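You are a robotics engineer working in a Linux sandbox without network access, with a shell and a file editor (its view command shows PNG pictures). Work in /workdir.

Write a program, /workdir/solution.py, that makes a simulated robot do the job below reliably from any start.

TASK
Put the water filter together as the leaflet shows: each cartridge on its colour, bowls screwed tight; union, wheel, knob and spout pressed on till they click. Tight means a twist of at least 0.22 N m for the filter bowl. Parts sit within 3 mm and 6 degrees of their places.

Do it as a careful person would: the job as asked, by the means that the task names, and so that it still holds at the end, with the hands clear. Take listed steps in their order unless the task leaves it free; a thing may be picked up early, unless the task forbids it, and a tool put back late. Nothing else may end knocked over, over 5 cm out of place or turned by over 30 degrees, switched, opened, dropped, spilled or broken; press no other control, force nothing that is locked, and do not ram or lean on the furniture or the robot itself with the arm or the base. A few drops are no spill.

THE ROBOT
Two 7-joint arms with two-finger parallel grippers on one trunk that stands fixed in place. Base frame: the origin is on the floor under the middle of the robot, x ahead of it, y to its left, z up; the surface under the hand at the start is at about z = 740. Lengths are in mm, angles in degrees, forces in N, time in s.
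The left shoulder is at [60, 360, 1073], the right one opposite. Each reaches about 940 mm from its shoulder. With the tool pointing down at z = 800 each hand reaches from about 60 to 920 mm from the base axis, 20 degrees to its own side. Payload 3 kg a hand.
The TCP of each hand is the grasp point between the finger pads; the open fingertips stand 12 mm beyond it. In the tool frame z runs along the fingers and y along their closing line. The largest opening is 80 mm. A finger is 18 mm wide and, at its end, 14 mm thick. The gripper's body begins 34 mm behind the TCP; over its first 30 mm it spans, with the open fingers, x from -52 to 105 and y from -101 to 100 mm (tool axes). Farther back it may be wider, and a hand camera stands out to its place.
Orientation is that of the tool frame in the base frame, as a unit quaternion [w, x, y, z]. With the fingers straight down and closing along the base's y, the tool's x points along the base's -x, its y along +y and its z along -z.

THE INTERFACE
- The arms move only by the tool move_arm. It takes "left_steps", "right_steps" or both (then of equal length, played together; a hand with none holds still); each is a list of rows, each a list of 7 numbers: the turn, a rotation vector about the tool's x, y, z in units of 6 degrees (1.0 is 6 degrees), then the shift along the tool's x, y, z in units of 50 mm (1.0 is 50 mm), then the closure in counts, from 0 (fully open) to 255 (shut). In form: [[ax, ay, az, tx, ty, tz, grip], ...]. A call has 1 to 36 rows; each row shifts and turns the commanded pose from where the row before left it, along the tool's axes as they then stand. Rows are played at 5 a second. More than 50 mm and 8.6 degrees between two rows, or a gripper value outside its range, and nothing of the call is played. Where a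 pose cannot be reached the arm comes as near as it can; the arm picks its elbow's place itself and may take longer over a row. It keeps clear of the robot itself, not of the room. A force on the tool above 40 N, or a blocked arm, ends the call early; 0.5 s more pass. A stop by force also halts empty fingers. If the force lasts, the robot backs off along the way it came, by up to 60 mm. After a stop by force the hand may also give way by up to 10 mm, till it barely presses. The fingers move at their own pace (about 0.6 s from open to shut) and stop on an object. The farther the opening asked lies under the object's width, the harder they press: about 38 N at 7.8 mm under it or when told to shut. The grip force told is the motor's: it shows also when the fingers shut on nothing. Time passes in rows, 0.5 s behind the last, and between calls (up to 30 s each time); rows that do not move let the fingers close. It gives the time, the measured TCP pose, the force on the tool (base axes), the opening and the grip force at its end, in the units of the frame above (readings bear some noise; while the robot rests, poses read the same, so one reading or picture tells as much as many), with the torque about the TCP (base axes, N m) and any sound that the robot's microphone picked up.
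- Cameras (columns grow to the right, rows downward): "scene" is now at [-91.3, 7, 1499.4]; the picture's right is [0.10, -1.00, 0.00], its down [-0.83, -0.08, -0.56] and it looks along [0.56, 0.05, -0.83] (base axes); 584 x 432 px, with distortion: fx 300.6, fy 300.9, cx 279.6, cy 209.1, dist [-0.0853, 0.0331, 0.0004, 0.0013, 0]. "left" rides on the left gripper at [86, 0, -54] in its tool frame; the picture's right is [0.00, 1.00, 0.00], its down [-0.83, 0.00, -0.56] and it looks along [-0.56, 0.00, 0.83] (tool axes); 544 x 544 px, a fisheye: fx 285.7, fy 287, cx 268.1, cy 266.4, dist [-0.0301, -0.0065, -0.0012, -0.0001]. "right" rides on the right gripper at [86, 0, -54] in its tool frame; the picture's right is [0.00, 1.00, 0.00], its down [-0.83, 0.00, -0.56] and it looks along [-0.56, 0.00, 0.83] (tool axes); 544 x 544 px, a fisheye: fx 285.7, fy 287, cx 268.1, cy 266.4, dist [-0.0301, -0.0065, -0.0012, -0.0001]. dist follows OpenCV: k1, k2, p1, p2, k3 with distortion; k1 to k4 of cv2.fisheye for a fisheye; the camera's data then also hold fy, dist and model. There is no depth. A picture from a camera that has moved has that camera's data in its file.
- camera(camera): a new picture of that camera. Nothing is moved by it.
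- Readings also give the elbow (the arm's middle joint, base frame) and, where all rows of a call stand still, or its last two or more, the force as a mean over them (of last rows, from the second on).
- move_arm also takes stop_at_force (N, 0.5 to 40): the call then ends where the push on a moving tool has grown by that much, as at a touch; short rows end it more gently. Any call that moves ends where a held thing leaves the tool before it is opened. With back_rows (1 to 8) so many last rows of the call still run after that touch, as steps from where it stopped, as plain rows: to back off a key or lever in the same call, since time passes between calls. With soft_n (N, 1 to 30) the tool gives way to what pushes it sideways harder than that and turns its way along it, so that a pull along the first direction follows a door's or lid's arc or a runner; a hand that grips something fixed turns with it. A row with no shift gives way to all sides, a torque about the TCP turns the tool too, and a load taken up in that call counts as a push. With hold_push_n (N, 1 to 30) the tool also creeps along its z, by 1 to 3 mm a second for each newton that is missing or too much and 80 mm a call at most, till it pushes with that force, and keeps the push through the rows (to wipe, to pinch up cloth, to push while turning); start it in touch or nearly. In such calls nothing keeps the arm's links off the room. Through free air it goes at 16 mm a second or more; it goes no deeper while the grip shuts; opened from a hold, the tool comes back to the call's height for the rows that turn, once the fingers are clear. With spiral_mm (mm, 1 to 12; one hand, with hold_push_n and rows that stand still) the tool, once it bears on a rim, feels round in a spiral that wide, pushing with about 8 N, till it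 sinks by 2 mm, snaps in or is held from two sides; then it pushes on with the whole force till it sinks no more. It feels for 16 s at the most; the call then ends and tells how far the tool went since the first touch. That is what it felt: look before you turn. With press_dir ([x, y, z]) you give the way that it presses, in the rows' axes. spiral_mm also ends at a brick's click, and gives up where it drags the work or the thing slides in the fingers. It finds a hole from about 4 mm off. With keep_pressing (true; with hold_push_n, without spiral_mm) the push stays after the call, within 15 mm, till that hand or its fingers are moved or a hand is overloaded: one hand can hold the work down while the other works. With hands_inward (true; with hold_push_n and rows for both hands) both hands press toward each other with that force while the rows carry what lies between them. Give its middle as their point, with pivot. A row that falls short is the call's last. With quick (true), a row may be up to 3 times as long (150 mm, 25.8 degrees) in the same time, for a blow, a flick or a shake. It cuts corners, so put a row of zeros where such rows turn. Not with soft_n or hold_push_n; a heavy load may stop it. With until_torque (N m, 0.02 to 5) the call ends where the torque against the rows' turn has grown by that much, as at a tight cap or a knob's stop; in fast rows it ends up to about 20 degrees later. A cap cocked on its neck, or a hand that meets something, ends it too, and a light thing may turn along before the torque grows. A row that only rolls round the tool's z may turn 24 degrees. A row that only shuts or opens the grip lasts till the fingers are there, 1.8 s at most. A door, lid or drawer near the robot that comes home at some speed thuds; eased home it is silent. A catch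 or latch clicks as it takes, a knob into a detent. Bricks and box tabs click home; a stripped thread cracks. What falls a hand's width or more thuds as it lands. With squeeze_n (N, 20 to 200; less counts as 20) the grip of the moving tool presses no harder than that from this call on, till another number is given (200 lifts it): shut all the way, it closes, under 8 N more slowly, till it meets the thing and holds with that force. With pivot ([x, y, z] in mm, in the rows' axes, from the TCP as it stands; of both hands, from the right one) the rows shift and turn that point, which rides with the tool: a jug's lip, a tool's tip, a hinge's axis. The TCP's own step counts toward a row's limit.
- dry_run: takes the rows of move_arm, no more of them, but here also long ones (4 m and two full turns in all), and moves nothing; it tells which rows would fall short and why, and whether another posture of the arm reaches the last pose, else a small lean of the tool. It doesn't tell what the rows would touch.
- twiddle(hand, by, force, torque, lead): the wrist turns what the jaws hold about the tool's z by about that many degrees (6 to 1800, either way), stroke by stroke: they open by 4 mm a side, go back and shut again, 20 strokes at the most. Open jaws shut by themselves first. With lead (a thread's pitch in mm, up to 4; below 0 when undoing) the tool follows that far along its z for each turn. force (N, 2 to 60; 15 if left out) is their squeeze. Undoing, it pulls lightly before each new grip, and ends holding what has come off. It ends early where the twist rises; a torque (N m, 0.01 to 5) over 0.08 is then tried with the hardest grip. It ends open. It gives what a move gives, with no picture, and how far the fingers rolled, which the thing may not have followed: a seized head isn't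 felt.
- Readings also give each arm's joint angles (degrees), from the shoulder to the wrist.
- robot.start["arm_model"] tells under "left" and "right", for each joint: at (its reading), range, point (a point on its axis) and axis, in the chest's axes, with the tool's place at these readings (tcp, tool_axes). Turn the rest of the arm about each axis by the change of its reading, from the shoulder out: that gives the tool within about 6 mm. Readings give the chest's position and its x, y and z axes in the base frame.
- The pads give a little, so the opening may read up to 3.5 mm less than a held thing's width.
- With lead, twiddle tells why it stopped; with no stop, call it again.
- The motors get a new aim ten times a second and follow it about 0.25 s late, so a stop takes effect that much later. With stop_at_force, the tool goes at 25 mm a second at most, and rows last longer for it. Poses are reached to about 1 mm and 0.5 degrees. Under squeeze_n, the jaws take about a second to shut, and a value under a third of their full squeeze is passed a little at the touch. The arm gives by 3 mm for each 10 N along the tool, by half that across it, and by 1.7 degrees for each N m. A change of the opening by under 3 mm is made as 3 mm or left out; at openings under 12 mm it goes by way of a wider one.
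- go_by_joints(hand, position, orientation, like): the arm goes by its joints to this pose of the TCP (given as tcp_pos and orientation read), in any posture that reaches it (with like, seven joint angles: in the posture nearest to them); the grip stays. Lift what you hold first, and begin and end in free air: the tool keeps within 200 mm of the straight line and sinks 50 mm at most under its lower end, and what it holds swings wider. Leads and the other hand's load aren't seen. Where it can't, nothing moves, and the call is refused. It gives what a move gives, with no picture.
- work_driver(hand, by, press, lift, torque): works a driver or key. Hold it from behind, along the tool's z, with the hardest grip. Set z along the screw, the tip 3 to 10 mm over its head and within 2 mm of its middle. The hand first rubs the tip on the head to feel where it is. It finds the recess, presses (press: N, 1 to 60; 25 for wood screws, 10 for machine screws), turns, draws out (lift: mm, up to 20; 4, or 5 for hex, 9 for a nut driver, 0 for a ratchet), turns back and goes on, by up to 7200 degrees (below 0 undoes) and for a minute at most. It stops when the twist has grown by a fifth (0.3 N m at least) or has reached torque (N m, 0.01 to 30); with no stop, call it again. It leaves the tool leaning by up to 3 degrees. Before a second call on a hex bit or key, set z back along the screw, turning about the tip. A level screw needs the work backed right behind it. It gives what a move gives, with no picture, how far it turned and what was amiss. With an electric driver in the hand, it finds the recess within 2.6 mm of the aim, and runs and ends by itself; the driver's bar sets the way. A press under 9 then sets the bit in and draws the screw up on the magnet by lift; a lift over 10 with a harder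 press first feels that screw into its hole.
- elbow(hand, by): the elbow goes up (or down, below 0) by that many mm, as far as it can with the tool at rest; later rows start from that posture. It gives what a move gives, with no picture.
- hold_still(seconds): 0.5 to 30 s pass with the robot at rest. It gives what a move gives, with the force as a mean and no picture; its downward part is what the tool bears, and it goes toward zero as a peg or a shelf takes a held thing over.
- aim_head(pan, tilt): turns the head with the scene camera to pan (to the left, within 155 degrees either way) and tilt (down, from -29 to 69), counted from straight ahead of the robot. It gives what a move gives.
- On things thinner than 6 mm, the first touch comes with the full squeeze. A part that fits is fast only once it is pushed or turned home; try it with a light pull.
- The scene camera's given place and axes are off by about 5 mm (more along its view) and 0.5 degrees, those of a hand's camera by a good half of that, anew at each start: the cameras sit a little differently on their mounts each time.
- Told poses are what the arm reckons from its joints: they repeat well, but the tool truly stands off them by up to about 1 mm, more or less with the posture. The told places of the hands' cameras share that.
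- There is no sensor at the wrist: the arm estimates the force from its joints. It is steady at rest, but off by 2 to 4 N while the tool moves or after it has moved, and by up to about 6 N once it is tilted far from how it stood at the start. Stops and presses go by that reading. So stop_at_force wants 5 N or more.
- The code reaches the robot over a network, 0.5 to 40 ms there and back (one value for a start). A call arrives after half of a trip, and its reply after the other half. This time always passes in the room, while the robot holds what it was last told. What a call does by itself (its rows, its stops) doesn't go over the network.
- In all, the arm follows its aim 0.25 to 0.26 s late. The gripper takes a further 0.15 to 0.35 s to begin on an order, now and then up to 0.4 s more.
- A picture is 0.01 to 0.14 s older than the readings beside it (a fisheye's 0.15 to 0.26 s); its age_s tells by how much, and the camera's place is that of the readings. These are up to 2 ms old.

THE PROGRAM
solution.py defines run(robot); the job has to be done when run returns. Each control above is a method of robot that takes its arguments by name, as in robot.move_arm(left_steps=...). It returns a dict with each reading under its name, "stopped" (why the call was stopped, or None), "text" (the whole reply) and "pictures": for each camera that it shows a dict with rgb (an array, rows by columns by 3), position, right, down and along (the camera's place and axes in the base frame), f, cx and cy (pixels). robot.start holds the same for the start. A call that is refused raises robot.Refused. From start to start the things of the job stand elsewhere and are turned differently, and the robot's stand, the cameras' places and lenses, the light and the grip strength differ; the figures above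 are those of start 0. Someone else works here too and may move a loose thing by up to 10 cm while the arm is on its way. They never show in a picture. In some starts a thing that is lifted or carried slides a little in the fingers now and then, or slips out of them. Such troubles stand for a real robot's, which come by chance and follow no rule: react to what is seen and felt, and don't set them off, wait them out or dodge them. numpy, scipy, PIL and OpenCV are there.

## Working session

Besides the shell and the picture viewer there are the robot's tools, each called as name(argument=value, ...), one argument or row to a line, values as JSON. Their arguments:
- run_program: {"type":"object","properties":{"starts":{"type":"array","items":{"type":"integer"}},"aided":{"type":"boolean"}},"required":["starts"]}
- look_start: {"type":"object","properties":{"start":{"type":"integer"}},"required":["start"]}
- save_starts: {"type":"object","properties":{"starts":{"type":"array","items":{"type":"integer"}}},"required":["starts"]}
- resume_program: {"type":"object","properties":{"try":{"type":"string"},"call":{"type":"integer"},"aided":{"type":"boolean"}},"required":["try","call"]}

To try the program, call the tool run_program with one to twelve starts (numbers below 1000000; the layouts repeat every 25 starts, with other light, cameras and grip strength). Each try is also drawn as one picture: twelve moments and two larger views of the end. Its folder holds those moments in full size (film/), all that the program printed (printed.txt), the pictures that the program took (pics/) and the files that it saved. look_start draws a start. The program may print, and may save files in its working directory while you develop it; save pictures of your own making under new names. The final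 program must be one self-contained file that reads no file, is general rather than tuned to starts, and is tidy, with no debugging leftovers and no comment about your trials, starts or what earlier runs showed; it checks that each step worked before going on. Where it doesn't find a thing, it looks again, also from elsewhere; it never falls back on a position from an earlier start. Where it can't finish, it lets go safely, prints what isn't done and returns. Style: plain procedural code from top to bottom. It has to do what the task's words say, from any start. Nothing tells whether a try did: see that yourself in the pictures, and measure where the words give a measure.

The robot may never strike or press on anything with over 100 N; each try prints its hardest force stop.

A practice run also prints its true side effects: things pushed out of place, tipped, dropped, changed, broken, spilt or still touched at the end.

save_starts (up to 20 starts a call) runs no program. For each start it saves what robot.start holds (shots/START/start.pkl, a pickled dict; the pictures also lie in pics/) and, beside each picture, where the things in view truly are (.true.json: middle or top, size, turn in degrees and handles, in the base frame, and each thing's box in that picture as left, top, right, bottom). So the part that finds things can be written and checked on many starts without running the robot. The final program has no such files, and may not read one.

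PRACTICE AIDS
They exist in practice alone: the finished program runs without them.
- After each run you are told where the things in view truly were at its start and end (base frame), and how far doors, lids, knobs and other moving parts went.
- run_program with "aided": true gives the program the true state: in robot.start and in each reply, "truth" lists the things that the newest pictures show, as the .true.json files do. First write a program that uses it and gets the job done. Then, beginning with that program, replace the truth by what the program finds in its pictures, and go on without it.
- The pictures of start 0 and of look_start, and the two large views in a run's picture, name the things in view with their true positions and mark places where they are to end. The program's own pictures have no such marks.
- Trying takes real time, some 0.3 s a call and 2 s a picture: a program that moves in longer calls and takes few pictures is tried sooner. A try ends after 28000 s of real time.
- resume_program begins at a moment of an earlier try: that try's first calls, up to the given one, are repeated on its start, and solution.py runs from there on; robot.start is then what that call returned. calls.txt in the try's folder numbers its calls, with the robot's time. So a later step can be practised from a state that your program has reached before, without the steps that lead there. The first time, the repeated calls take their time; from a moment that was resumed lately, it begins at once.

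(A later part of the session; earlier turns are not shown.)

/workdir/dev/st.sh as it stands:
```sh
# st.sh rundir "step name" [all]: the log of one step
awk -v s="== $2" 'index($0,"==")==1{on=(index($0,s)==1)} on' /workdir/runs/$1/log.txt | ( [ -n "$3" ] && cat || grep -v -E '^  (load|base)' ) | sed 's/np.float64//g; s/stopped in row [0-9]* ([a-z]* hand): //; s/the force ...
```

```bash
cd /workdir; cat src/50_arm.py src/55_room.py src/70_plan.py
```

```text
# ---------------------------------------------------------------------------
# The arms: what they reach, and plain moves.
# ---------------------------------------------------------------------------

SIDE = {"left": 1, "right": -1}
OTHER = {"left": "right", "right": "left"}
EASY_ROLL = -45.0


def tool_pose(place, yaw=0.0, tilt=0.0):
    """Fingers down, the camera behind them as seen along the yaw; a positive tilt points them back under it."""
    return pose_of(place, turn(Z * yaw) @ turn(Y * tilt) @ DOWN)


def lean_and_yaw(rotation):
    lean = turn_onto(-Z, rotation[:, 2])
    return turn_vector(lean), heading(lean.T @ rotation[:, 1]) - 90


def arm_chain(model, angles):
    """Joint axes, joint points and the tool's axes and place, for many sets of joint angles at once."""
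    rotation, origin = np.tile(np.eye(3), (len(angles), 1, 1)), np.tile(model["chest"], (len(angles), 1))
    axes, points = [], []
    for axis, point, change in zip(model["axis"], model["point"], (angles - model["at"]).T):
        axes.append(rotation @ axis)
        points.append(origin + rotation @ point)
        rotation = turn(axes[-1] * change[:, None]) @ rotation
        origin = points[-1] - rotation @ point
    return np.stack(axes, 1), np.stack(points, 1), rotation @ model["tool_axes"].T, origin + rotation @ model["tcp"]


def postures(model, poses):
    """For each tool pose: joint angles with the elbow up, their strain (infinite out of reach) and the joints' places."""
    poses, side = np.asarray(poses), model["side"]
    offset = poses[:, :3, 3] - 200 * poses[:, :3, 2] - model["shoulder"]
    bearing = heading(offset.T)
    yaw = heading((poses[:, :2, 1] - poses[:, :2, 2] * (poses[:, 2, 1] / (poses[:, 2, 2] - 1))[:, None]).T) - 90
    angles = np.tile([0.0, 20, 0, 110, 0, 50, 0], (len(poses), 1))
    angles[:, 0], angles[:, 6] = -side * bearing, EASY_ROLL + wrap(side * (yaw - bearing) - EASY_ROLL)
    low, high = model["range"].T
    for _ in range(30):
        axes, points, rotation, place = arm_chain(model, angles)
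        error = np.hstack([(poses[:, :3, 3] - place) / 6, turn_vector(poses[:, :3, :3] @ rotation.transpose(0, 2, 1))])
        jacobian = np.dstack([np.cross(axes, place[:, None] - points) * np.radians(1 / 6), axes]).transpose(0, 2, 1)
        ease = 0.5 * (np.maximum(low + 15 - angles, 0) - np.maximum(angles - high + 15, 0)) - angles * [0, 0, 0.2, 0, 0, 0, 0]
        wanted = error - np.einsum("nij,nj->ni", jacobian, ease)
        solved = np.linalg.solve(jacobian @ jacobian.transpose(0, 2, 1) + 1e-4 * np.eye(6), wanted[..., None])[..., 0]
        step = ease + np.einsum("nij,ni->nj", jacobian, solved)
        angles = np.clip(angles + step / np.maximum(1, np.abs(step).max(1, keepdims=True) / 15), low + 2, high - 2)
    room = np.minimum(angles - low, high - angles)
    strain = (np.maximum(1 - room / [30, 25, 30, 25, 50, 35, 55], 0) ** 2).sum(1) * 4 + (angles[:, 2] / 45) ** 2
    return angles, np.where(np.abs(error).max(1) < 0.3, strain, np.inf), points


def command(cell, name, **arguments):
    reply = getattr(cell["robot"], name)(**arguments)
    cell["reading"].update(reply)
    cell["clicks"] += "snap" in str(reply.get("heard"))
    DEBUG["calls"] = DEBUG.get("calls", 0) + 1  #DEBUG
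    if reply.get("heard") or (reply["stopped"] and "changed by as much" not in reply["stopped"]): note("   !", name, reply.get("heard"), reply["stopped"])  #DEBUG
    return reply


def tool_of(cell, hand):
    w, x, y, z = cell["reading"][hand + "_orientation"]
    return pose_of(cell["reading"][hand + "_tcp_pos"], Rotation.from_quat([x, y, z, w]).as_matrix())


def line(start, end, pace=40.0):
    """The poses of a straight move, at most `pace` mm apart."""
    twist, shift = turn_vector(end[:3, :3] @ start[:3, :3].T), end[:3, 3] - start[:3, 3]
    count = int(max(np.linalg.norm(shift) / pace, np.linalg.norm(twist) / 8)) + 1
    return [pose_of(start[:3, 3] + shift * share, turn(twist * share) @ start[:3, :3]) for share in np.arange(1, count + 1) / count]


def sweep(model, start, roll, end):
    """The poses of a move round the shoulder; the wrist turns from its roll the way that keeps it off its stops."""
    ends = []
    for pose in (start, end):
        offset = pose[:3, 3] - model["shoulder"]
        lean, yaw = lean_and_yaw(pose[:3, :3])
        ends.append(np.array([np.hypot(*offset[:2]), heading(offset), offset[2], yaw, *lean]))
    change = ends[1] - ends[0]
    unwound = model["side"] * (postures(model, [end])[0][0, 6] - roll) + change[1]
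    change[3] = unwound + wrap(change[3] - unwound)
    length = np.linalg.norm([change[0], np.radians(change[1]) * max(ends[0][0], ends[1][0]), change[2]])
    count = int(max(length / 42, (abs(change[3]) + np.linalg.norm(change[4:])) / 8)) + 1
    return [pose_of(model["shoulder"] + turn(Z * bearing) @ [radius, 0, height], turn(lean) @ turn(Z * yaw) @ DOWN)
            for radius, bearing, height, yaw, *lean in ends[0] + np.outer(np.arange(1, count + 1) / count, change)]


def in_reach(cell, hand, path):
    """The path, with the tool leaning back toward the shoulder wherever it would not reach otherwise."""
    model, load, leans, eased = cell["arms"][hand], cell["held"][hand], (0, 1.5, 3, 5, 8, 12, 17), []
    for pose in path:
        if np.linalg.norm(apply(pose, [0, 0, -200]) - model["shoulder"]) > 770:
            pivot = (pose @ load["grasp"] if load else pose)[:3, 3]
            axis = unit(np.cross(pose[:3, 3] - model["shoulder"], Z))
            options = [nudged(pose, np.r_[0, 0, 0, lean * axis], pivot) for lean in leans]
            pose = options[np.isfinite(postures(model, options)[1]).argmax()]
        eased += line(eased[-1] if eased else tool_of(cell, hand), pose, 48)
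    return eased


def rows_along(cell, hand, path):
    closure = float(np.clip(255 * (1 - cell["opening"][hand] / 80), 0, 255))
    steps = [inverse(a) @ b for a, b in zip([tool_of(cell, hand), *path], path)]
    return [[*(turn_vector(step[:3, :3]) / 6).tolist(), *(step[:3, 3] / 50).tolist(), closure] for step in steps]


def follow(cell, hand, path, rest=0, **options):
    """Plays a path of tool poses, and rests at its end for some rows; gives the last reply."""
    path = list(path) + [path[-1]] * rest
    calls = -(-len(path) // 36)
    for part in np.array_split(np.array(path), calls):
        reply = command(cell, "move_arm", **{hand + "_steps": rows_along(cell, hand, list(part))}, **options)
        if reply["stopped"]:
            break
    return reply


def arm_models(start):
    models = {}
    for hand, side in SIDE.items():
        model = {key: np.array(value, float) for key, value in start["arm_model"][hand].items()}
        chest = np.array(start["chest position"], float)
        models[hand] = {**model, "side": side, "chest": chest, "shoulder": chest + model["point"][0]}
    return models


# ---------------------------------------------------------------------------
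# The room as a map of heights, and moves that keep above it.
# ---------------------------------------------------------------------------

MARGINS = PITCH * np.arange(9)
HEADROOM = 20.0
ELBOWROOM = 38.0
PARKING = {"left": tool_pose([320, 680, 1130], 10), "right": tool_pose([380, -560, 1130], -10)}


def height_map(things):
    heights = np.zeros(FLOOR_PLAN.shape[:2], np.float32)
    for points in map(skin_of, things):
        np.maximum.at(heights, cells_of(points), points[:, 2])
    return cv2.morphologyEx(heights, cv2.MORPH_CLOSE, np.ones((5, 5), np.uint8))


def relief_of(cell, apart=()):
    """The heights of the room without some things, once for each margin kept round what stands on the ground."""
    levels = [np.maximum(height_map(thing for thing in cell["things"] if not among(thing, apart)), cell["clutter"])]
    for k in range(1, len(MARGINS)):
        levels.append(cv2.dilate(levels[-1], cv2.getStructuringElement((cv2.MORPH_RECT, cv2.MORPH_CROSS)[k % 2], (3, 3))) + PITCH / 2)
    return np.maximum(np.array(levels), cell["ground"])


def swept_boxes(shut, opened):
    """The hand's boxes, with the fingers all through their way between two openings."""
    return [(np.minimum(a[0], b[0]), np.maximum(a[1], b[1]), a[2]) for a, b in zip(hand_boxes(shut), hand_boxes(opened))]


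@functools.cache
def hand_skin(shut, opened):
    """Points on the fingers, and points on the rest of the hand."""
    boxes = swept_boxes(shut, opened)
    return [make_shape([], part)["skin"][:, :3] for part in (boxes[:6], boxes[6:])]


def clearances(relief, poses, points, sunk):
    """For each tool pose, sunk a little, the margin that these points of the hand keep; below 0 where they meet the room."""
    found = []
    for pose in poses:
        placed = apply(pose, points) - sunk * Z
        rows, columns = cells_of(placed)
        near = relief[-1][rows, columns] > placed[:, 2]
        found.append((relief[:, rows[near], columns[near]] <= placed[near, 2]).all(1).sum())
    return PITCH * (np.array(found) - 1)


def at_least(pose, height):
    return shifted(pose, Z * max(0, height - pose[2, 3]))


def safe_height(cell, hand, poses):
    """The height of the TCP at which the hand and its load pass over everything at these poses."""
    load = cell["held"][hand]
    points = hand_skin(cell["opening"][hand], max(cell["opening"][hand], round(cell["reading"][hand + "_width"])))
    points = np.vstack(points + ([apply(load["grasp"], SHAPES[load["kind"]]["skin"][:, :3])] if load else []))
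    heights = relief_of(cell)[-1]
    placed = [apply(pose, points) for pose in poses]
    return HEADROOM + max(pose[2, 3] + (heights[cells_of(own)] - own[:, 2]).max() for pose, own in zip(poses, placed))


def route(cell, hand, goal, extra=0):
    """A path up as far as needed, across, and straight down to the goal."""
    model, start, roll = cell["arms"][hand], tool_of(cell, hand), cell["reading"][hand + "_joint angles"][6]
    height = safe_height(cell, hand, [start, *sweep(model, start, roll, goal)]) + extra
    up, over = at_least(start, height), at_least(goal, height)
    return in_reach(cell, hand, line(start, up) + sweep(model, up, roll, over) + line(over, shifted(goal, Z * extra)))


def take_route(cell, hand, goal, rest=0):
    """Takes a hand to the goal; after a knock it keeps higher, and the room has to be surveyed again."""
    if abs(cell["reading"][hand + "_joint angles"][2]) > 30:
        command(cell, "elbow", hand=hand, by=150)
    for extra in (0, 70):
        if "force" not in str(follow(cell, hand, route(cell, hand, goal, extra), rest)["stopped"]):
            break
        cell["unsure"] = True


def park(cell, hand):
    if np.linalg.norm(tool_of(cell, hand)[:3, 3] - PARKING[hand][:3, 3]) > 30:
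        take_route(cell, hand, PARKING[hand])


def travel(cell, hand, goal, rest=0):
    park(cell, OTHER[hand])
    take_route(cell, hand, goal, rest)


def arm_skins(cell, hand, poses):
    """For each tool pose, points on the open hand and round the forearm."""
    joints, skin = postures(cell["arms"][hand], poses)[2], np.vstack(hand_skin(80, 80))[::5]
    links = np.concatenate([np.linspace(joints[:, a], joints[:, b], 12, axis=1) for a, b in ((3, 4), (4, 6))], 1)
    round_links = (links[:, :, None] + 75 * np.vstack([np.eye(3), -np.eye(3)])).reshape(len(poses), -1, 3)
    return [np.vstack([apply(pose, skin), own]) for pose, own in zip(poses, round_links)]


def near_arm(cell, hand, poses, other_arm):
    """For each tool pose, whether the arm would come close to the other one, which is given as a tree of points."""
    return np.array([other_arm.query(skin, distance_upper_bound=ELBOWROOM)[0].min() < ELBOWROOM for skin in arm_skins(cell, hand, poses)])


# ---------------------------------------------------------------------------
# Planning: which hand takes a part how, and by which stops it gets to its seat.
# ---------------------------------------------------------------------------

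SPINS = np.arange(0, 360, 15)
GAP, TIGHT_GAP = 14.0, 7.0
STOP_COST = 5.0
NUDGE = 40.0
TIGHTNESS = ((6, 2.5, 1, 0.3), (20, 10, 5, 3, 2, 1.2, 0.7, 0.3))
LAID = {"disc": 37, "bowl": 90, "strainer": 90, "spout": 90, **{paint: 90 for paint in CARTRIDGES}}

# Ways to hold a part: the TCP's place in it (x counts toward the hand), the width there, leans from its axis, and a cost.
GRIPS = {
    "seal": [((0, 27.2, 14.8), 3.9, [0], 0)],
    **{paint: [((0, 0, 76), 37, range(0, 76, 15), 0), ((5, 0, 55), 37, [90], 0), ((5, 0, 75), 37, [90], 1)] for paint in CARTRIDGES},
    "disc": [((0, 0, 21), 41.8, range(0, 61, 10), 0), ((0, 0, 26), 41.8, (0, 10, 20), 2), ((3, 0, 24), 41.8, (30, 40), 2)],
    "bowl": [((0, 0, 116.5), 34.4, [0], 0), ((0, 0, 92), 57, (30, 40, 50), 0), ((4, 0, 94), 57, (60, 70, 80, 90), 0),
             ((0, 0, 115), 34.4, (40, 50, 60), 4), ((5, 0, 111), 34.4, (75, 90), 5), ((5, 0, 57), 57, [90], 10)],
    "strainer": [((0, 0, 36), 13.4, (0, 10, 20), 0), ((9.5, 0, 31), 13.4, (35, 45, 55), 0), ((7, 0, 22), 13.4, [90], 0)],
    "union": [((0, 0, 30), 33.8, range(0, 61, 10), 0), ((0, 0, 34), 33.8, (0, 10, 20), 3), ((4, 0, 32), 33.8, (30, 45), 3)],
    "wheel": [((0, 0, 19), 31.8, (0, 10, 20), 0), ((1.5, 0, 17), 31.8, (35, 45, 55), 0)],
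    "knob": [((0, 0, 25), 25.2, (0, 10, 20), 0), ((4.5, 0, 22), 25.2, (35, 45, 55), 0)],
    "spout": [((0, 0, 106), 9.8, (0, 10, 20), 0), ((9.5, 0, 62), 9.8, (35, 45, 55), 0), ((9, 0, 62), 9.8, (70, 90), 2)],
}

# Ways to press a part home with the fingertips, in the same form.
PRESSES = {
    "seal": [((0, 0, 17), 51.5, [0], 0)],
    **{kind: [((0, 0, top + 12), 0, (0, 10, 20), 0)] for kind, top in (("strainer", 32.8), ("union", 31.5), ("wheel", 17), ("knob", 23.5))},
}


def grips_of(entries):
    """Tool poses in a part's frame, by way of holding and by spin round its axis; each way's width, lean and cost."""
    ways = np.array([(*point, width, sign * lean, cost) for point, width, leans, cost in entries
                     for lean in leans for sign in ((1, -1) if lean else (1,))], float)
    spins = np.array([pose_of(rotation=turn(Z * spin)) for spin in SPINS])
    return np.array([spins @ tool_pose(way[:3] * [np.sign(way[4]), 1, 1], 0, way[4]) for way in ways]), *ways[:, 3:].T


@functools.cache
def self_fouls(kind):
    """Which grips would meet the part elsewhere than with the pads."""
    grips, widths, _, _ = grips_of(GRIPS[kind])
    fouls = np.zeros(grips.shape[:2], bool)
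    for way, spin in np.ndindex(fouls.shape):
        points = apply(inverse(grips[way, spin]), SHAPES[kind]["skin"][:, :3])
        boxes = swept_boxes(widths[way] + 1.5, widths[way] + GAP)
        fouls[way, spin] = any(((points > low) & (points < high)).all(1).any() for low, high, _ in boxes)
    return fouls


def tool_costs(cell, tools, costs, widths, relief, gap):
    """For each hand, these costs of a table of tool poses plus those of leaning, tight room and strain on the arm."""
    lean, slope = angle_between(tools[..., :3, 2], -Z), np.abs(angle_between(tools[..., :3, 1], Z) - 90)
    costs = costs + np.where((lean < 62) & (slope < 26), (lean / 30) ** 2 + (slope / 10) ** 2, np.inf)
    for row, poses, width in zip(costs, tools, widths):
        for points, sunk, penalties in zip(hand_skin(width, width + gap), (0, 1) if gap == TIGHT_GAP else (1, 5), TIGHTNESS):
            tried = np.isfinite(row)
            room = clearances(relief, poses[tried], points, sunk)
            row[tried] += np.array([np.inf, *penalties, 0, 0, 0, 0, 0])[(room / PITCH + 1).astype(int)]
    totals = {hand: costs.copy() for hand in SIDE}
    for (hand, total), height in itertools.product(totals.items(), (0, 45)):
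        tried = np.isfinite(total) & (np.linalg.norm(tools[..., :2, 3] - cell["arms"][hand]["shoulder"][:2], axis=-1) < 1000)
        total += np.where(tried, np.maximum(-SIDE[hand] * tools[..., 1, 3] - 100, 0) / 200, np.inf)
        if tried.any():
            total[tried] += postures(cell["arms"][hand], [shifted(tool, Z * height) for tool in tools[tried]])[1] / 2
    return totals


def station(cell, kind, pose, relief, gap=GAP, seat=False):
    """A pose of a part, with the cost of each grip on it there for each hand."""
    if kind not in KEYED and tilt_of(pose) > 1:
        across = unit(np.cross(Z, pose[:3, 2]))
        pose = pose_of(pose[:3, 3], np.column_stack([np.cross(across, pose[:3, 2]), across, pose[:3, 2]]))
    grips, widths, leans, extras = grips_of(GRIPS[kind])
    costs = extras[:, None] / 2 + (np.where(self_fouls(kind), np.inf, 0) if kind in KEYED else 0 * SPINS)
    if seat:
        costs += np.where((leans != 0) & (kind == "bowl"), np.inf, (leans / 20) ** 2)[:, None]
    tools = shifted(pose, Z * seat * ENTRIES[kind][1]) @ grips
    return {"pose": pose, "gap": gap, **tool_costs(cell, tools, costs + 12 * (gap == TIGHT_GAP), widths, relief, gap)}


def cost_of(move):
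    return move["cost"]


def best_move(kind, starts, ends):
    """The cheapest way to take a part from one of some stations to one of others with a single grip."""
    grips, widths, _, _ = grips_of(GRIPS[kind])
    best = {"cost": np.inf}
    for start, end, hand in itertools.product(starts, ends, SIDE):
        costs = start[hand] + (end[hand] if kind in KEYED else end[hand].min(1, keepdims=True)) + end["onward"]
        way, spin = np.unravel_index(costs.argmin(), costs.shape)
        if costs[way, spin] < best["cost"]:
            twist = 0 if kind in KEYED else SPINS[end[hand][way].argmin()] - SPINS[spin]
            best = {"cost": costs[way, spin], "hand": hand, "thing": start.get("thing"), "grip": grips[way, spin], "width": widths[way],
                    "gap": start["gap"], "from": start["pose"], "to": end["pose"] @ pose_of(rotation=turn(Z * twist)), "seats": not end["onward"]}
    return best


def stops_for(cell, kind, tilt, ends):
    """Stations on the bare table where a part may be put down with this tilt, roomy and near its way between two ends."""
    shape, relief, stops = SHAPES[kind], relief_of(cell), []
    room = distance_to(~cell["bare"] | (relief[0] > TABLE))
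    places, room = FLOOR_PLAN[::8, ::8].reshape(-1, 3), room[::8, ::8].ravel()
    way = sum(np.linalg.norm(places - end, axis=1) for end in ends)
    costs = np.where(room > shape["radius"] * (1 if tilt else 0.5) + 20, way / 5 - np.minimum(room, 110), np.inf)
    for _ in range(6):
        spot = costs.argmin()
        for yaw in range(0, 360, 45 if tilt or kind in KEYED else 360) if np.isfinite(costs[spot]) else ():
            rotation = turn(Z * yaw) @ turn(Y * tilt)
            offset = [*(rotation @ shape["middle"])[:2], (shape["skin"][:, :3] @ rotation[2]).min()]
            stop = station(cell, kind, pose_of(places[spot] - offset, rotation), relief)
            stops.append({**stop, "onward": STOP_COST + way[spot] / 300 + max(0, 80 - room[spot]) / 30})
        costs[np.linalg.norm(places - places[spot], axis=1) < 110] = np.inf
    return stops


def starts_of(cell, thing):
    """The stations that a thing is at. Its own way up, a hand that has seen it closely and untried grips are preferred."""
    under = [other for other in cell["things"] if other["kind"] == "pedestal" and thing["kind"] == "seal"
             and np.linalg.norm(middle_of(other) - middle_of(thing)) < 15]
    relief, poses = relief_of(cell, [thing, *under]), [thing["pose"]]
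    if thing["kind"] in REVERSIBLE:
        poses.append(reversed_pose(thing))
    sunk = max(0, TABLE - skin_of(thing)[:, 2].min())
    starts = [{**station(cell, thing["kind"], shifted(pose, Z * sunk), relief, gap), "thing": thing}
              for pose in poses for gap in (GAP, TIGHT_GAP)]
    for start, hand in itertools.product(starts, SIDE):
        start[hand] += 2 * (thing.get("seen by") != hand) + 25 * (start["pose"][:3, 2] @ thing["pose"][:3, 2] < 0)
        for missed in cell["missed"]:
            gaps = np.abs(start["pose"] @ grips_of(GRIPS[thing["kind"]])[0] - missed)
            start[hand] += 10 * (gaps < [0.3, 0.3, 0.3, 15]).all((2, 3))
    return starts


def plan_move(cell, things, seat):
    """The first move on the cheapest way of one of these parts to its seat, by stops on the table where that helps."""
    kind, starts = things[0]["kind"], [start for thing in things for start in starts_of(cell, thing)]
    goals = [{**station(cell, kind, seat, relief_of(cell), gap, seat=True), "onward": 0} for gap in (TIGHT_GAP + 1, TIGHT_GAP)]
    for level, tilt in enumerate([0] * (kind != "spout") + ([LAID[kind]] if kind in LAID else [])):
        if best_move(kind, starts, goals)["cost"] < (3 * level + 2) * STOP_COST:
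            break
        stops = stops_for(cell, kind, tilt, (seat[:3, 3], np.mean([middle_of(thing) for thing in things], 0)))
        risk = 2 * STOP_COST * (kind in ("disc", "strainer", "seal") and not tilt)
        goals += [{**stop, "onward": stop["onward"] + risk + best_move(kind, [stop], goals)["cost"]} for stop in stops]
    return best_move(kind, starts, goals)


def plan_nudge(cell, thing):
    """The cheapest push with the shut fingers that brings a part out into the open."""
    skin, middle, whole, without = skin_of(thing), middle_of(thing), relief_of(cell), relief_of(cell, [thing])
    room, inland = np.minimum(distance_to(without[0] > TRAY_TOP + 15), 110), distance_to(~cell["table"])
    grips, widths, _, _ = grips_of([((0, 0, 0), 0, (0, 20, 40), 0)])
    best = {"cost": np.inf}
    for way in (turn(Z * angle) @ X for angle in range(0, 360, 20)):
        clashes = [np.mean(without[0][cells_of(skin + share * NUDGE * way)] > skin[:, 2] + 2) for share in (0, 1 / 3, 2 / 3, 1)]
        cost = 150 * (max(clashes) - clashes[0]) - (room[cells_of(middle + NUDGE * way)] - room[cells_of(middle)]) / 3
        cost += 30 * (inland[cells_of(middle + NUDGE * way)] < min(60, inland[cells_of(middle)]))
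        lane = skin[np.abs((skin - middle) @ np.cross(Z, way)) < 8]
        start = lane[(lane @ way).argmin()] - 20 * way
        start[2] = 17 + cell["ground"][cells_of(np.linspace(start, start + (NUDGE + 6) * way, 9))].max()
        if cost < min(best["cost"], 15):
            tools = pose_of(start) @ grips
            first = tool_costs(cell, tools, np.full(grips.shape[:2], cost), widths, whole, 0)
            last = tool_costs(cell, pose_of((NUDGE + 6) * way) @ tools, np.zeros(grips.shape[:2]), widths, without, 0)
            for hand in SIDE:
                costs = first[hand] + last[hand]
                if costs.min() < best["cost"]:
                    best = {"cost": costs.min(), "hand": hand, "tool": tools.reshape(-1, 4, 4)[costs.argmin()], "way": way}
    return best
```

```bash
cd /workdir; cat src/30_kit.py src/60_look.py src/05_debug.py src/10_geometry.py
```

```text
# ---------------------------------------------------------------------------
# The kit. Each part stands along its z, with its origin under its middle.
# ---------------------------------------------------------------------------

TABLE = 740.0
TRAY_TOP = TABLE + 8
PLATE = 35.2
NECKS = [(-92, 30), (0, 30), (92, 30)]
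INLET, WHEEL_PIN, KNOB_PIN, SOCKET = (-123.9, -42), (-46, -42), (46, -42), (123.9, -42)
CARTRIDGES = ["cream", "black", "orange"]
TRAY = (320, 240)
FIXTURES = [("holder", -125, -60)] + [(kind, x, y) for kind, y in (("pedestal", -72), ("holder", 6)) for x in (-55, 30, 115)]
SPOUT_STAND = pose_of([-60, -50, 0], turn(Z * -90))
KEYED = ("union", "spout")
REVERSIBLE = (*CARTRIDGES, "strainer")

# The leaflet's steps in their order: what goes where on the base.
STEPS = [{"name": name, "kind": kind, "seat": pose_of([*spot, height])} for name, kind, spot, height in [
    *((f"seal {k + 1}", "seal", neck, PLATE) for k, neck in enumerate(NECKS)),
    *((f"{paint} cartridge", paint, neck, PLATE) for paint, neck in zip(CARTRIDGES, NECKS)),
    *((f"disc {k + 1}", "disc", neck, PLATE + 72.6) for k, neck in enumerate(NECKS)),
    *((f"bowl {k + 1}", "bowl", neck, 40) for k, neck in enumerate(NECKS)),
    ("strainer", "strainer", INLET, PLATE), ("union", "union", INLET, 46.3),
    ("wheel", "wheel", WHEEL_PIN, 41.3), ("knob", "knob", KNOB_PIN, 41.3), ("spout", "spout", SOCKET, 40)]]

# How far above its seat a part meets what takes it, and how far above its seat it is let go at the most.
ENTRIES = {"seal": (18, 21), **{paint: (25.5, 4) for paint in CARTRIDGES}, "disc": (12.5, 4), "bowl": (13.5, 9),
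           "strainer": (22, 12), "union": (11, 7), "wheel": (10.5, 6), "knob": (10.5, 6), "spout": (20, 10)}


def box(low, high, paint):
    return np.array(low, float), np.array(high, float), paint


def base_shape():
    flush, lathes = PLATE + 0.1, []
    for (x, y), paint in zip(NECKS, CARTRIDGES):
        lathes.append(lathe("white", [(24.35, PLATE), (24.35, 53.2), (20.4, 53.2), (20.4, flush, paint), (6, flush),
                                      (6, 58), (3.4, 60.6), (0, 60.6)], (x, y, 0)))
        lathes.append(lathe("white", [(7, flush), (5.8, flush, paint), (0, flush)], (x - 8, y - 40, 0)))
    lathes.append(lathe("white", [(18, PLATE), (16.7, PLATE, "red"), (16.7, 46.6), (12.95, 46.6, "white"), (12.95, 57.2),
                                  (7.3, 57.2), (7.3, PLATE)], (*INLET, 0)))
    for pin, paint in ((WHEEL_PIN, "green"), (KNOB_PIN, "blue")):
        lathes.append(lathe("white", [(12, PLATE), (10.85, PLATE, paint), (10.85, 40.85), (3.85, 40.85, "grey"),
                                      (3.85, 51.7), (0, 51.7)], (*pin, 0)))
    lathes.append(lathe("metal", [(11.6, PLATE), (11.6, 60), (6.85, 60), (6.85, PLATE)], (*SOCKET, 0)))
    return make_shape(lathes, [box((-150, -70, 0), (150, 70, PLATE - 0.1), "white")])


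def cap(paint, radius, height, chamfer):
    return lathe(paint, [(0, 0), (radius, 0), (radius, height - 0.7 * chamfer), (radius - 1.2 * chamfer, height), (0, height)])


def cartridge_shape(paint):
    return make_shape([lathe(paint, [(7.5, 0), (18.5, 0), (18.5, 1.4, "white"), (18.5, 7.4, paint), (18.5, 77.6, "white"),
                                     (18.5, 83.6, paint), (18.5, 85), (7.5, 85), (7.5, 0)])])


def spout_shape():
    rise = [(0, -29.5 + 29.5 * np.cos(a), 95.5 + 29.5 * np.sin(a)) for a in np.radians(np.arange(0, 91, 15))]
    fall = [(0, -47 + 15 * np.cos(a), 110 + 15 * np.sin(a)) for a in np.radians(np.arange(90, 181, 22.5))]
    foot = lathe("metal", [(0, 0), (4.7, 0), (4.7, 20.5), (9, 20.5), (9, 39.8), (4.9, 39.8)])
    mouth = lathe("metal", [(4.9, 0), (4.9, 17.5), (0, 17.5)], fall[-1], -Z)
    return make_shape([foot, mouth] + pipe("metal", np.array([(0, 0, 39.8), *rise, *fall]), 4.9))


def fixture(kind, x=0, y=0):
    profile = [(28, 0), (28, 8), (22.6, 8), (22.6, 10.7), (0, 10.7)] if kind == "pedestal" else [(10.3, 0), (10.3, 13), (6.6, 13), (6.6, 0)]
    return lathe("mat", profile, (x, y, 0))


def leaflet_shape():
    corners = np.array([(6, -210, 0), (306, -210, 0), (306, 210, 0), (6, 210, 0), (6, -210, 0)], float)
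    return make_shape(pipe("white", corners, 0.2), [box((0, -210, -1), (306, 210, 0), "white")], spacing=6)


SHAPES = {
    "base": base_shape(),
    "leaflet": leaflet_shape(),
    "holder": make_shape([fixture("holder")]),
    "pedestal": make_shape([fixture("pedestal")]),
    "fixtures": make_shape([fixture(*entry) for entry in FIXTURES]),
    "seal": make_shape([lathe("black", [(25.2, 0), (29.1, 0), (29.1, 4.9), (25.2, 4.9), (25.2, 0)])]),
    **{paint: cartridge_shape(paint) for paint in CARTRIDGES},
    "disc": make_shape([lathe("grey", [(0, 0), (6, 0), (6, 12.4), (20.9, 12.4), (20.9, 20.8), (18.8, 22), (0, 22)])]),
    "bowl": make_shape([lathe("blue", [(25.6, 0), (28.4, 0), (28.4, 18), (25.6, 18), (25.6, 0)]),
                        lathe("glass", [(28.5, 18), (28.5, 93)]),
                        lathe("blue", [(0, 93), (28.4, 93), (28.4, 98.5), (17.2, 98.5), (17.2, 114.4), (0, 114.4)])]),
    "strainer": make_shape([lathe("metal", [(0, 0), (6.7, 0), (6.7, 32.8), (0, 32.8)])]),
    "union": make_shape([cap("red", 16.9, 31.5, 2.8),
                         lathe("red", [(5.4, 16), (5.4, 26), (4.4, 34), (0, 34)], (0, 0, 23), -X)]),
    "wheel": make_shape([cap("green", 15.9, 17, 1.5)]),
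    "knob": make_shape([cap("blue", 12.6, 23.5, 1.5)]),
    "spout": spout_shape(),
}


def hand_boxes(width):
    """The gripper in its tool frame: fingers first, then body, connector, camera and wrist."""
    half = width / 2
    fingers = [box((-9, half, -6), (9, half + 14, 12), "black"), box((-10.5, half + 5, -14), (10.5, half + 20, -6), "white"),
               box((-10.5, half + 10, -35), (10.5, half + 27, -14), "white")]
    fingers += [box((low[0], -high[1], low[2]), (high[0], -low[1], high[2]), paint) for low, high, paint in fingers]
    return fingers + [box((-20, -102, -60), (20, 102, -34), "white"), box((-27, -102, -115), (27, 102, -60), "white"),
                      box((-54, -18, -80), (-20, 18, -43), "black"), box((70, -18, -84), (109, 18, -47), "black"),
                      box((27, -8, -100), (80, 8, -68), "black"), box((-46, -46, -270), (46, 46, -100), "white"),
                      box((-85, -85, -162), (0, 0, -116), "white")]


def hand_shape(width, count=None):
    return {"faces": np.zeros((0, 11)), "boxes": hand_boxes(width)[:count], "middle": np.zeros(3), "radius": 1e4}
# ---------------------------------------------------------------------------
# Looking round the table.
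# ---------------------------------------------------------------------------

CAMERA = np.array([86, 0, -54])
UNCALIBRATED = np.eye(4)


def take_view(cell, hand):
    picture = command(cell, "camera", camera=hand)["pictures"][hand]
    view = make_view(picture, tool_of(cell, hand), cell["reading"][hand + "_width"])
    view["hand"], view["pose"] = hand, view["told"] @ cell["mounts"][hand]
    add_paints(view)
    return view


def view_from(cell, hand, pose):
    """A picture from this tool pose, or from as far above it as the room demands."""
    travel(cell, hand, at_least(pose, safe_height(cell, hand, [pose])), rest=4)
    return take_view(cell, hand)


def place_base(cell, pose):
    """Takes note of where the base stands, with all that is fitted to it."""
    for thing in cell["things"]:
        if "seat" in thing:
            thing["pose"] = pose @ thing["seat"]


def calibrate_hand(cell, hand):
    base = cell["base"]["pose"]
    bearing = heading(base[:3, 3] - cell["arms"][hand]["shoulder"])
    views = [view_from(cell, hand, tool_pose([*base[:2, 3], TABLE + 168], bearing + SIDE[hand] * roll, tilt))
             for roll, tilt in ((60, 0), (-10, 0), (-45, 25), (-45, -25), (-80, 0), (-150, 0))]
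    cell["mounts"][hand], pose = calibrate(views, base)
    place_base(cell, pose_of(pose[:3, 3], turn(Z * heading(pose[:3, 0]))))


def area_of(corners):
    hull = cv2.convexHull(np.column_stack(cells_of(corners)[::-1]).astype(np.int32))
    return cv2.fillConvexPoly(np.zeros(FLOOR_PLAN.shape[:2], np.uint8), hull, 1) > 0


def find_parts(cell, views, table, earlier):
    """Finds the trays and the loose parts, which are likeliest near them or near their last places, and maps the rest."""
    wood, mat = ground_paints(views, cell["things"], table)
    trays, on_table, on_tray = find_trays(mat), area_of(table), np.zeros(wood.shape, bool)
    for tray in trays:
        on_tray |= area_of(apply(tray, grid([-1, 1], [-1, 1], [0]).reshape(-1, 3) * [*TRAY, 0] / 2))
    likely = np.clip(1.6 - distance_to(on_tray | (height_map([cell["base"], *earlier]) > 0)) / 200, 0.5, 1) * (distance_to(~on_table) > 12)
    off_base = distance_to(height_map([cell["base"]]) > 0)
    likely[off_base > 700] = 0
    wanted = [step["kind"] for step in STEPS[len(cell["fitted"]):]]
    stands = [{"kind": "spout", "pose": tray @ pose_of(rotation=turn(Z * yaw)) @ SPOUT_STAND} for tray in trays for yaw in (0, 180)]
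    for kind in ("bowl", "orange", "union", "cream", "black", "seal", "wheel", "knob", "disc", "spout", "strainer"):
        if kind == "spout":
            cell["things"] += find_fixtures(views, cell["things"], trays)
        if kind in wanted:
            hints = [middle_of(thing)[:2] for thing in earlier + stands if thing["kind"] == kind]
            refuted = height_map(thing for thing in cell["refuted"] if thing["kind"] == kind) > 0
            doubt = np.where(ndimage.binary_dilation(refuted, iterations=10), 0.65, 1)
            count = wanted.count(kind)
            found = search(kind, floors_of(kind), views, cell["things"], table, likely * doubt, count, hints)
            if cell["surveys"] > 1 and kind == wanted[0] and sum(thing["credit"] > CONVINCING for thing in found) < count:
                found += search(kind, ON_BASE, views, cell["things"], table, 0.9 * doubt * (off_base < 10))
            cell["things"] += sorted(found, key=lambda thing: -thing["credit"])[:count]
    off_tray = distance_to(on_tray)
    for thing in cell["things"]:
        foot, top = off_tray[cells_of(middle_of(thing) + np.outer([-40, 40], thing["pose"][:3, 2]))]
        point_along(thing, Z + thing["pose"][:3, 2] * (top - foot) * (tilt_of(thing["pose"]) > 60) * (tilt_of(thing["pose"]) < 120))
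    known = distance_to(on_tray | (height_map(cell["things"]) > 0)) < 25
    strange = ndimage.binary_opening(on_table & ~known & (ndimage.uniform_filter(wood, 3) < 0.2), iterations=5)
    cell.update(ground=np.float32(np.where(on_tray, TRAY_TOP, TABLE)), clutter=np.float32(strange * (TABLE + 65)),
                table=on_table, bare=on_table & ~on_tray & ~strange)


def survey(cell):
    """Looks over the whole table and finds the base, the leaflet and the parts that aren't fitted yet."""
    earlier = [thing for thing in cell["things"] if thing["kind"] in GRIPS and "seat" not in thing]
    cell.update(things=[], clutter=np.float32(0), ground=np.float32(TABLE + 270))
    aside = RANDOM.uniform(-25, 25, 2) * min(cell["surveys"], 1)
    cell["surveys"] += 1
    views = [view_from(cell, hand, tool_pose([x + aside[0], SIDE[hand] * y + aside[1], TABLE + 320], 0, tilt))
             for hand in ("right", "left") for x, y, tilt in ((430, 440, 25), (690, 440, 12), (690, 110, 12), (440, 110, 25))]
    table = find_table(views)
    middle = area_of(table) & (np.abs(FLOOR_PLAN[..., 1]) < 400)
    for base in search("base", floors_of("base"), views, cell["fitted"], table, middle):
        cell["base"].update(base)
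        cell["things"] = [cell["base"], *cell["fitted"]]
        place_base(cell, base["pose"])
        beyond = middle & (FLOOR_PLAN[..., 0] > base["pose"][0, 3])
        cell["things"] += search("leaflet", floors_of("leaflet"), views, cell["things"], table, beyond)
    if not any(thing["kind"] == "leaflet" for thing in cell["things"]):
        return False
    cell["ground"], y = np.float32(TABLE + 130), cell["base"]["pose"][1, 3]
    for hand in ("left", "right"):
        if cell["mounts"][hand] is UNCALIBRATED:
            calibrate_hand(cell, hand)
        stops = np.linspace(max(330, table[:, 0].min() + 40), table[:, 0].min() + 350, 3) + aside[0]
        views += [view_from(cell, hand, tool_pose([ahead, y + SIDE[hand] * out, TABLE + 190], 0, np.interp(ahead, [400, 750], [25, 5])))
                  for out, order in ((210, -1), (360, 1), (510, -1)) for ahead in stops[::order]]
    for view in views:
        view["pose"] = view["told"] @ cell["mounts"][view["hand"]]
    find_parts(cell, views, find_table(views), earlier)
    note("surveyed call", DEBUG.get("calls"), cell["reading"]["time_s"], round(time.time() - DEBUG["t0"])); keep(cell, f"S{cell['surveys']}")  #DEBUG
    return True


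def hidden_share(tool, points, others):
    """The share of some points that other things would hide from the camera of a hand at this pose."""
    eye = apply(tool, CAMERA)
    return np.mean(cast_all(others, eye, unit(points - eye))[0] < np.linalg.norm(points - eye, axis=1) - 3)


def close_poses(cell, hand, thing):
    """Two tool poses from which the hand's camera sees a thing well, from different sides."""
    shape, middle = SHAPES[thing["kind"]], middle_of(thing)
    ways = np.array(list(itertools.product(range(0, 360, 30), (0, 20), (0, 40, 90, 140))))
    poses = np.array([tool_pose(middle, yaw, tilt) @ pose_of([0, 0, -45 - 0.7 * shape["radius"] - back]) for yaw, tilt, back in ways])
    room = clearances(relief_of(cell), poses, np.vstack(hand_skin(80, 80)), HEADROOM)
    costs = np.where(room < MARGINS[-2], np.inf, postures(cell["arms"][hand], poses)[1] + ways[:, 2] / 30 + ways[:, 1] / 40)
    points, others = skin_sample(thing), bodies(other for other in cell["things"] if other is not thing)
    for k in np.flatnonzero(costs < costs.min() + 8):
        costs[k] += 8 * hidden_share(poses[k], points, others)
    first = costs.argmin()
    second = (costs + ((np.abs(wrap(ways[:, 0] - ways[first, 0])) - 100) / 30) ** 2).argmin()
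    return poses[[first, second]]


def inspect(cell, hand, thing):
    """Takes a close look at a thing and corrects its pose; gives the pictures, or none where it isn't there."""
    cell["opening"][hand] = 80
    views = [view_from(cell, hand, pose) for pose in close_poses(cell, hand, thing)]
    others = [other for other in cell["things"] if other is not thing]
    masks, lowest = [view["clear"] for view in views], skin_of(thing)[:, 2].min()
    floors = floors_of(thing["kind"]) if lowest < TRAY_TOP + 14 else (lowest,)
    afresh = identify(thing["kind"], floors, views, masks, others, middle_of(thing), 2.5)
    found = most_credible([settle(thing, views, others), afresh], floors)
    note("inspect", hand, thing["kind"], check(cell, found))  #DEBUG
    snap(views, [found], "inspect")  #DEBUG
    if found["rating"] < DOUBTFUL:
        return []
    point_along(found, thing["pose"][:3, 2])
    thing.update(found)
    return views


import os, time, pickle, gzip  #DEBUG
from PIL import Image  #DEBUG
DEBUG = {"n": 0, "t0": time.time()}  #DEBUG
TRUE_KIND = {'bowl seal':'seal','sediment cartridge':'cream','carbon cartridge':'black','mineral cartridge':'orange','centring disc':'disc','filter bowl':'bowl','inlet strainer':'strainer','hose union':'union','month wheel':'wheel','flow knob':'knob','filter base':'base'}  #DEBUG
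def note(*a):  #DEBUG
    with open("log.txt", "a") as f: print(*[np.round(x, 1) if isinstance(x, (np.ndarray, float, np.floating)) else x for x in a], file=f)  #DEBUG
def check(cell, t):  #DEBUG
    m = middle_of(t); s = f"r{t.get('rating', 0):.2f}"; c = [x for x in cell["reading"].get("truth", []) + (DEBUG.get("truth0", []) if not cell["fitted"] else []) if TRUE_KIND.get(x["name"], x["name"].split()[-1]) == t["kind"]]  #DEBUG
    if not c: return s + f" {m.round().astype(int).tolist()} t{tilt_of(t['pose']):.0f}"  #DEBUG
    x = min(c, key=lambda x: np.linalg.norm(m - x["centre"]))  #DEBUG
    return s + f" d{np.linalg.norm(m - x['centre']):.1f} t{tilt_of(t['pose']):.0f}/{x['tilt']}" + (f" y{wrap(heading(t['pose'][:3, 0]) - x['yaw']):.0f}" if t["kind"] in TURNED else "")  #DEBUG
def snap(views, things, tag, size=220):  #DEBUG
    ims = []  #DEBUG
    for v in views:  #DEBUG
        t = things[0]; c = project(v, middle_of(t)[None])[0]; r = min(260, (SHAPES[t["kind"]]["radius"] + 14) * 290 / np.linalg.norm(v["pose"][:3, 3] - middle_of(t))); k = size / 2 / r  #DEBUG
        im = cv2.warpAffine(v["rgb"], np.array([[k, 0, (r - c[0]) * k], [0, k, (r - c[1]) * k]]), (size, size), flags=cv2.INTER_AREA)  #DEBUG
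        for u in things:  #DEBUG
            for p in seen_edges(SHAPES[u["kind"]], u["pose"], v, bodies(o for o in things if o is not u))[1][::2]: cv2.circle(im, tuple(int(x) for x in np.round((p - c + r) * k * 16)), 12, (0, 255, 255), -1, cv2.LINE_AA, 4)  #DEBUG
        cv2.putText(im, f"{DEBUG['n']} {tag} {things[0]['kind']}", (2, 10), 0, .38, (255, 255, 0), 1); ims.append(im)  #DEBUG
    Image.fromarray(np.hstack(ims)).save(f"s{DEBUG['n']:03d}_{tag}_{things[0]['kind']}.jpg", quality=90); DEBUG["n"] += 1  #DEBUG
def keep(cell, name=None):  #DEBUG
    pickle.dump({"calls": DEBUG.get("calls", 0)} | {k: v for k, v in cell.items() if k not in ("robot", "reading", "ground", "clutter", "bare")} | {k: (cell[k].astype(np.float16) if k != "bare" else np.packbits(cell[k])) for k in ("ground", "clutter", "bare") if k in cell}, gzip.open(f"cell{name or len(cell['fitted'])}.pkl.gz", "wb"))  #DEBUG
def restore(cell):  #DEBUG
    if not os.path.exists("/workdir/resume.txt") or cell["reading"]["time_s"] < 1: return 0  #DEBUG
    cell.update(pickle.load(gzip.open(open("/workdir/resume.txt").read().strip()))); cell["ground"] = np.float32(cell["ground"]); cell["clutter"] = np.float32(cell["clutter"])  #DEBUG
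    cell["bare"] = np.unpackbits(cell["bare"])[:cell["ground"].size].reshape(cell["ground"].shape) > 0; DEBUG["calls"] = cell.pop("calls"); cell.setdefault("table", ndimage.binary_fill_holes(ndimage.binary_closing(cell["bare"] | (cell["ground"] > TABLE), iterations=5))); return len(cell["fitted"])  #DEBUG
import functools
import itertools

import cv2
import numpy as np
from scipy import ndimage
from scipy.optimize import least_squares
from scipy.spatial import cKDTree
from scipy.spatial.transform import Rotation

# ---------------------------------------------------------------------------
# Geometry. A pose is a 4 x 4 matrix; lengths are in mm, angles in degrees.
# ---------------------------------------------------------------------------

X, Y, Z = np.eye(3)
DOWN = np.diag([-1.0, 1.0, -1.0])
RANDOM = np.random.default_rng(0)


def unit(v):
    v = np.asarray(v, float)
    return v / (np.linalg.norm(v, axis=-1, keepdims=True) + 1e-12)


def turn(vector):
    return Rotation.from_rotvec(np.asarray(vector, float), degrees=True).as_matrix()


def turn_vector(rotation):
    return Rotation.from_matrix(rotation).as_rotvec(degrees=True)


def angle_between(a, b):
    return np.degrees(np.arccos(np.clip(unit(a) @ unit(b), -1, 1)))


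def turn_onto(a, b):
    """The shortest rotation that takes direction a to direction b."""
    axis = np.cross(a, b)
    if np.linalg.norm(axis) < 1e-9:
        axis = np.cross(a, [0.3, 0.5, 0.8])
    return turn(unit(axis) * angle_between(a, b))


def heading(v):
    return np.degrees(np.arctan2(v[1], v[0]))


def wrap(angle):
    return (angle + 180) % 360 - 180


def pose_of(place=(0, 0, 0), rotation=np.eye(3)):
    pose = np.eye(4)
    pose[:3, :3], pose[:3, 3] = rotation, place
    return pose


def inverse(pose):
    return pose_of(-pose[:3, :3].T @ pose[:3, 3], pose[:3, :3].T)


def apply(pose, points):
    return np.asarray(points, float) @ pose[:3, :3].T + pose[:3, 3]


def shifted(pose, by):
    return pose_of(pose[:3, 3] + by, pose[:3, :3])


def nudged(pose, twist, about):
    """The pose shifted by twist[:3] and turned by twist[3:] about a point."""
    rotation = turn(twist[3:])
    return pose_of(about + twist[:3] + rotation @ (pose[:3, 3] - about), rotation @ pose[:3, :3])


def grid(*axes):
    return np.stack(np.meshgrid(*axes, indexing="ij"), -1)
```

```bash
cd /workdir; for s in 42 43 44 45 46; do echo "#### $s"; grep -n -E '^==|   !|END' runs/036_start$s/log.txt | sed 's/np.float64//g; s/stopped in row [0-9]* ([a-z]* hand): //; s/  */ /g' | cut -c1-130 | grep -v -E 'snap None|twiddle None stopped|rose to the torque' | grep -v '==' ; grep END runs/036_start$s/log.txt; done; sh dev/st.sh 036_start46 "seal" 
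```

```text
#### 42
48: ! move_arm None the force on the tool passed its limit at 40 N (the readings are from after the stop); the commanded pose is n
316: ! move_arm snap the force on the tool changed by as much as was asked; the commanded pose now lies on the row's line, as far 
334: ! move_arm snap the force on the tool changed by as much as was asked; the commanded pose now lies on the row's line, as far 
352: ! move_arm snap the force on the tool changed by as much as was asked; the commanded pose now lies on the row's line, as far 
370: ! move_arm snap the force on the tool changed by as much as was asked; the commanded pose now lies on the row's line, as far 
374:END [] 1679.0 2174
END [] 1679.0 2174
#### 43
63: ! move_arm None the force on the tool passed its limit at 40 N (the readings are from after the stop); the commanded pose is n
271: ! move_arm None the force on the tool passed its limit at 93 N (the readings are from after the stop); the commanded pose is 
342: ! move_arm snap the force on the tool changed by as much as was asked; the commanded pose now lies on the row's line, as far 
360: ! move_arm snap the force on the tool changed by as much as was asked; the commanded pose now lies on the row's line, as far 
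378: ! move_arm snap the force on the tool changed by as much as was asked; the commanded pose now lies on the row's line, as far 
396: ! move_arm snap the force on the tool changed by as much as was asked; the commanded pose now lies on the row's line, as far 
400:END [] 1876.8 2440
END [] 1876.8 2440
#### 44
324: ! move_arm snap the force on the tool changed by as much as was asked; the commanded pose now lies on the row's line, as far 
334: ! move_arm thud the held thing left the tool; the commanded pose is now the measured one
399: ! move_arm None the force on the tool passed its limit at 40 N (the readings are from after the stop); the commanded pose is 
406:END ['wheel', 'knob', 'spout'] 2376.0 3106
END ['wheel', 'knob', 'spout'] 2376.0 3106
#### 45
31: ! move_arm None the force on the tool passed its limit at 40 N (the readings are from after the stop); the commanded pose is n
203: ! move_arm None the arm was blocked (forearm on something outside); the commanded pose is now the measured one
299: ! move_arm snap the force on the tool changed by as much as was asked; the commanded pose now lies on the row's line, as far 
317: ! move_arm snap the force on the tool changed by as much as was asked; the commanded pose now lies on the row's line, as far 
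335: ! move_arm snap the force on the tool changed by as much as was asked; the commanded pose now lies on the row's line, as far 
353: ! move_arm snap the force on the tool changed by as much as was asked; the commanded pose now lies on the row's line, as far 
357:END [] 1553.1 2043
END [] 1553.1 2043
#### 46
88: ! move_arm None the held thing left the tool; the commanded pose is now the measured one
== seal 1 call None
base ['r0.44 d2.0 t0/0 y0 c0.44', 'r0.16 d300.9 t0/0 y-64 c0.16']
leaflet ['r0.69 [733, -90, 868] t60 c0.58']
bowl ['r0.58 d0.7 t90/90 c0.58', 'r0.57 d1.5 t90/90 c0.57', 'r0.49 d0.8 t90/90 c0.49']
orange ['r0.61 d1.5 t0/0 c0.61']
union ['r0.71 d1.6 t0/0 y-0 c0.71']
cream ['r0.52 d1.0 t0/0 c0.52']
black ['r0.59 d1.7 t90/90 c0.59', 'r0.08 d221.4 t90/90 c0.08']
seal ['r0.53 d1.1 t0/0 c0.53', 'r0.52 d1.4 t1/0 c0.52', 'r0.51 d1.5 t1/0 c0.51']
wheel ['r0.53 d1.8 t0/0 c0.53']
knob ['r0.61 [523, -227, 759] t2 c0.61']
disc ['r0.47 d1.7 t2/0 c0.47', 'r0.46 d0.7 t1/0 c0.46', 'r0.41 d1.7 t1/0 c0.41']
spout ['r0.38 [342, -383, 813] t1 c0.38', 'r0.24 [353, 593, 757] t89 c0.18']
strainer ['r0.52 d1.1 t90/90 c0.52', 'r0.19 d482.4 t90/90 c0.10']
surveyed call 85 150.0 265
inspect left seal r0.63 d1.3 t1/0
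seal 1 left cost 2.5 lean 0.0 seat t 192.6 291
 pregrasp r0.57 d1.4 t1/0 moved [-0.1 -0. 0.1] paint 0.8 0.9
 down [ 0. -0.3 0.1] touch
 shut 4.0 33.9 of 3.9
 watch [ 75 -24 290] 7.0 1.0 0.1
 side [-0.6 -0.7 -1.3] 0.6
 insert [ 0.3 -0.2 16.6] [0.9, 0.6, 3.0] 0
 work [ 1.1 -0.5 -0.9] [-5.0, 8.6, 21.1]
 seen [ 0.5 -0.9 -0.4] r0.71 d1.6 t2/0 1.7
== seal 2 call 113
inspect left seal r0.64 d1.5 t1/0
seal 2 left cost 2.5 lean 0.0 seat t 245.2 349
 pregrasp r0.60 d1.5 t1/0 moved [0. 0. 0.] paint 0.9 0.9
 down [0.5 0.1 0.2] touch
 shut 4.0 34.3 of 3.9
 watch [150 -24 290] 7.8 0.9 0.1
 side [-0. -0.4 -0.7] 0.7
 insert [ 0.2 -0.3 16.6] [1.3, -2.1, 2.9] 0
 work [ 1.2 -1.6 -0.6] [-2.8, 4.1, 18.0]
 seen [ 0.2 -0.8 -0.1] r0.65 d1.1 t0/0 0.1
== seal 3 call 140
inspect left seal r0.56 d1.3 t1/0
seal 3 left cost 3.1 lean 0.0 seat t 299.7 405
 pregrasp r0.54 d1.4 t1/0 moved [-0. 0. 0.] paint 0.8 0.9
 down [ 0.3 -0. 0.7] touch
 shut 4.0 34.1 of 3.9
 watch [135 -24 290] 7.4 0.9 0.1
 side [-0.3 -0.7 -1. ] 0.7
 insert [ 0.1 0.4 16. ] [0.3, 1.4, 2.5] 0
 work [ 0.9 -1.8 0.5] [-0.2, -2.3, 13.6]
 seen [ 0.4 -1.5 0. ] r0.63 d1.0 t2/0 1.5
```

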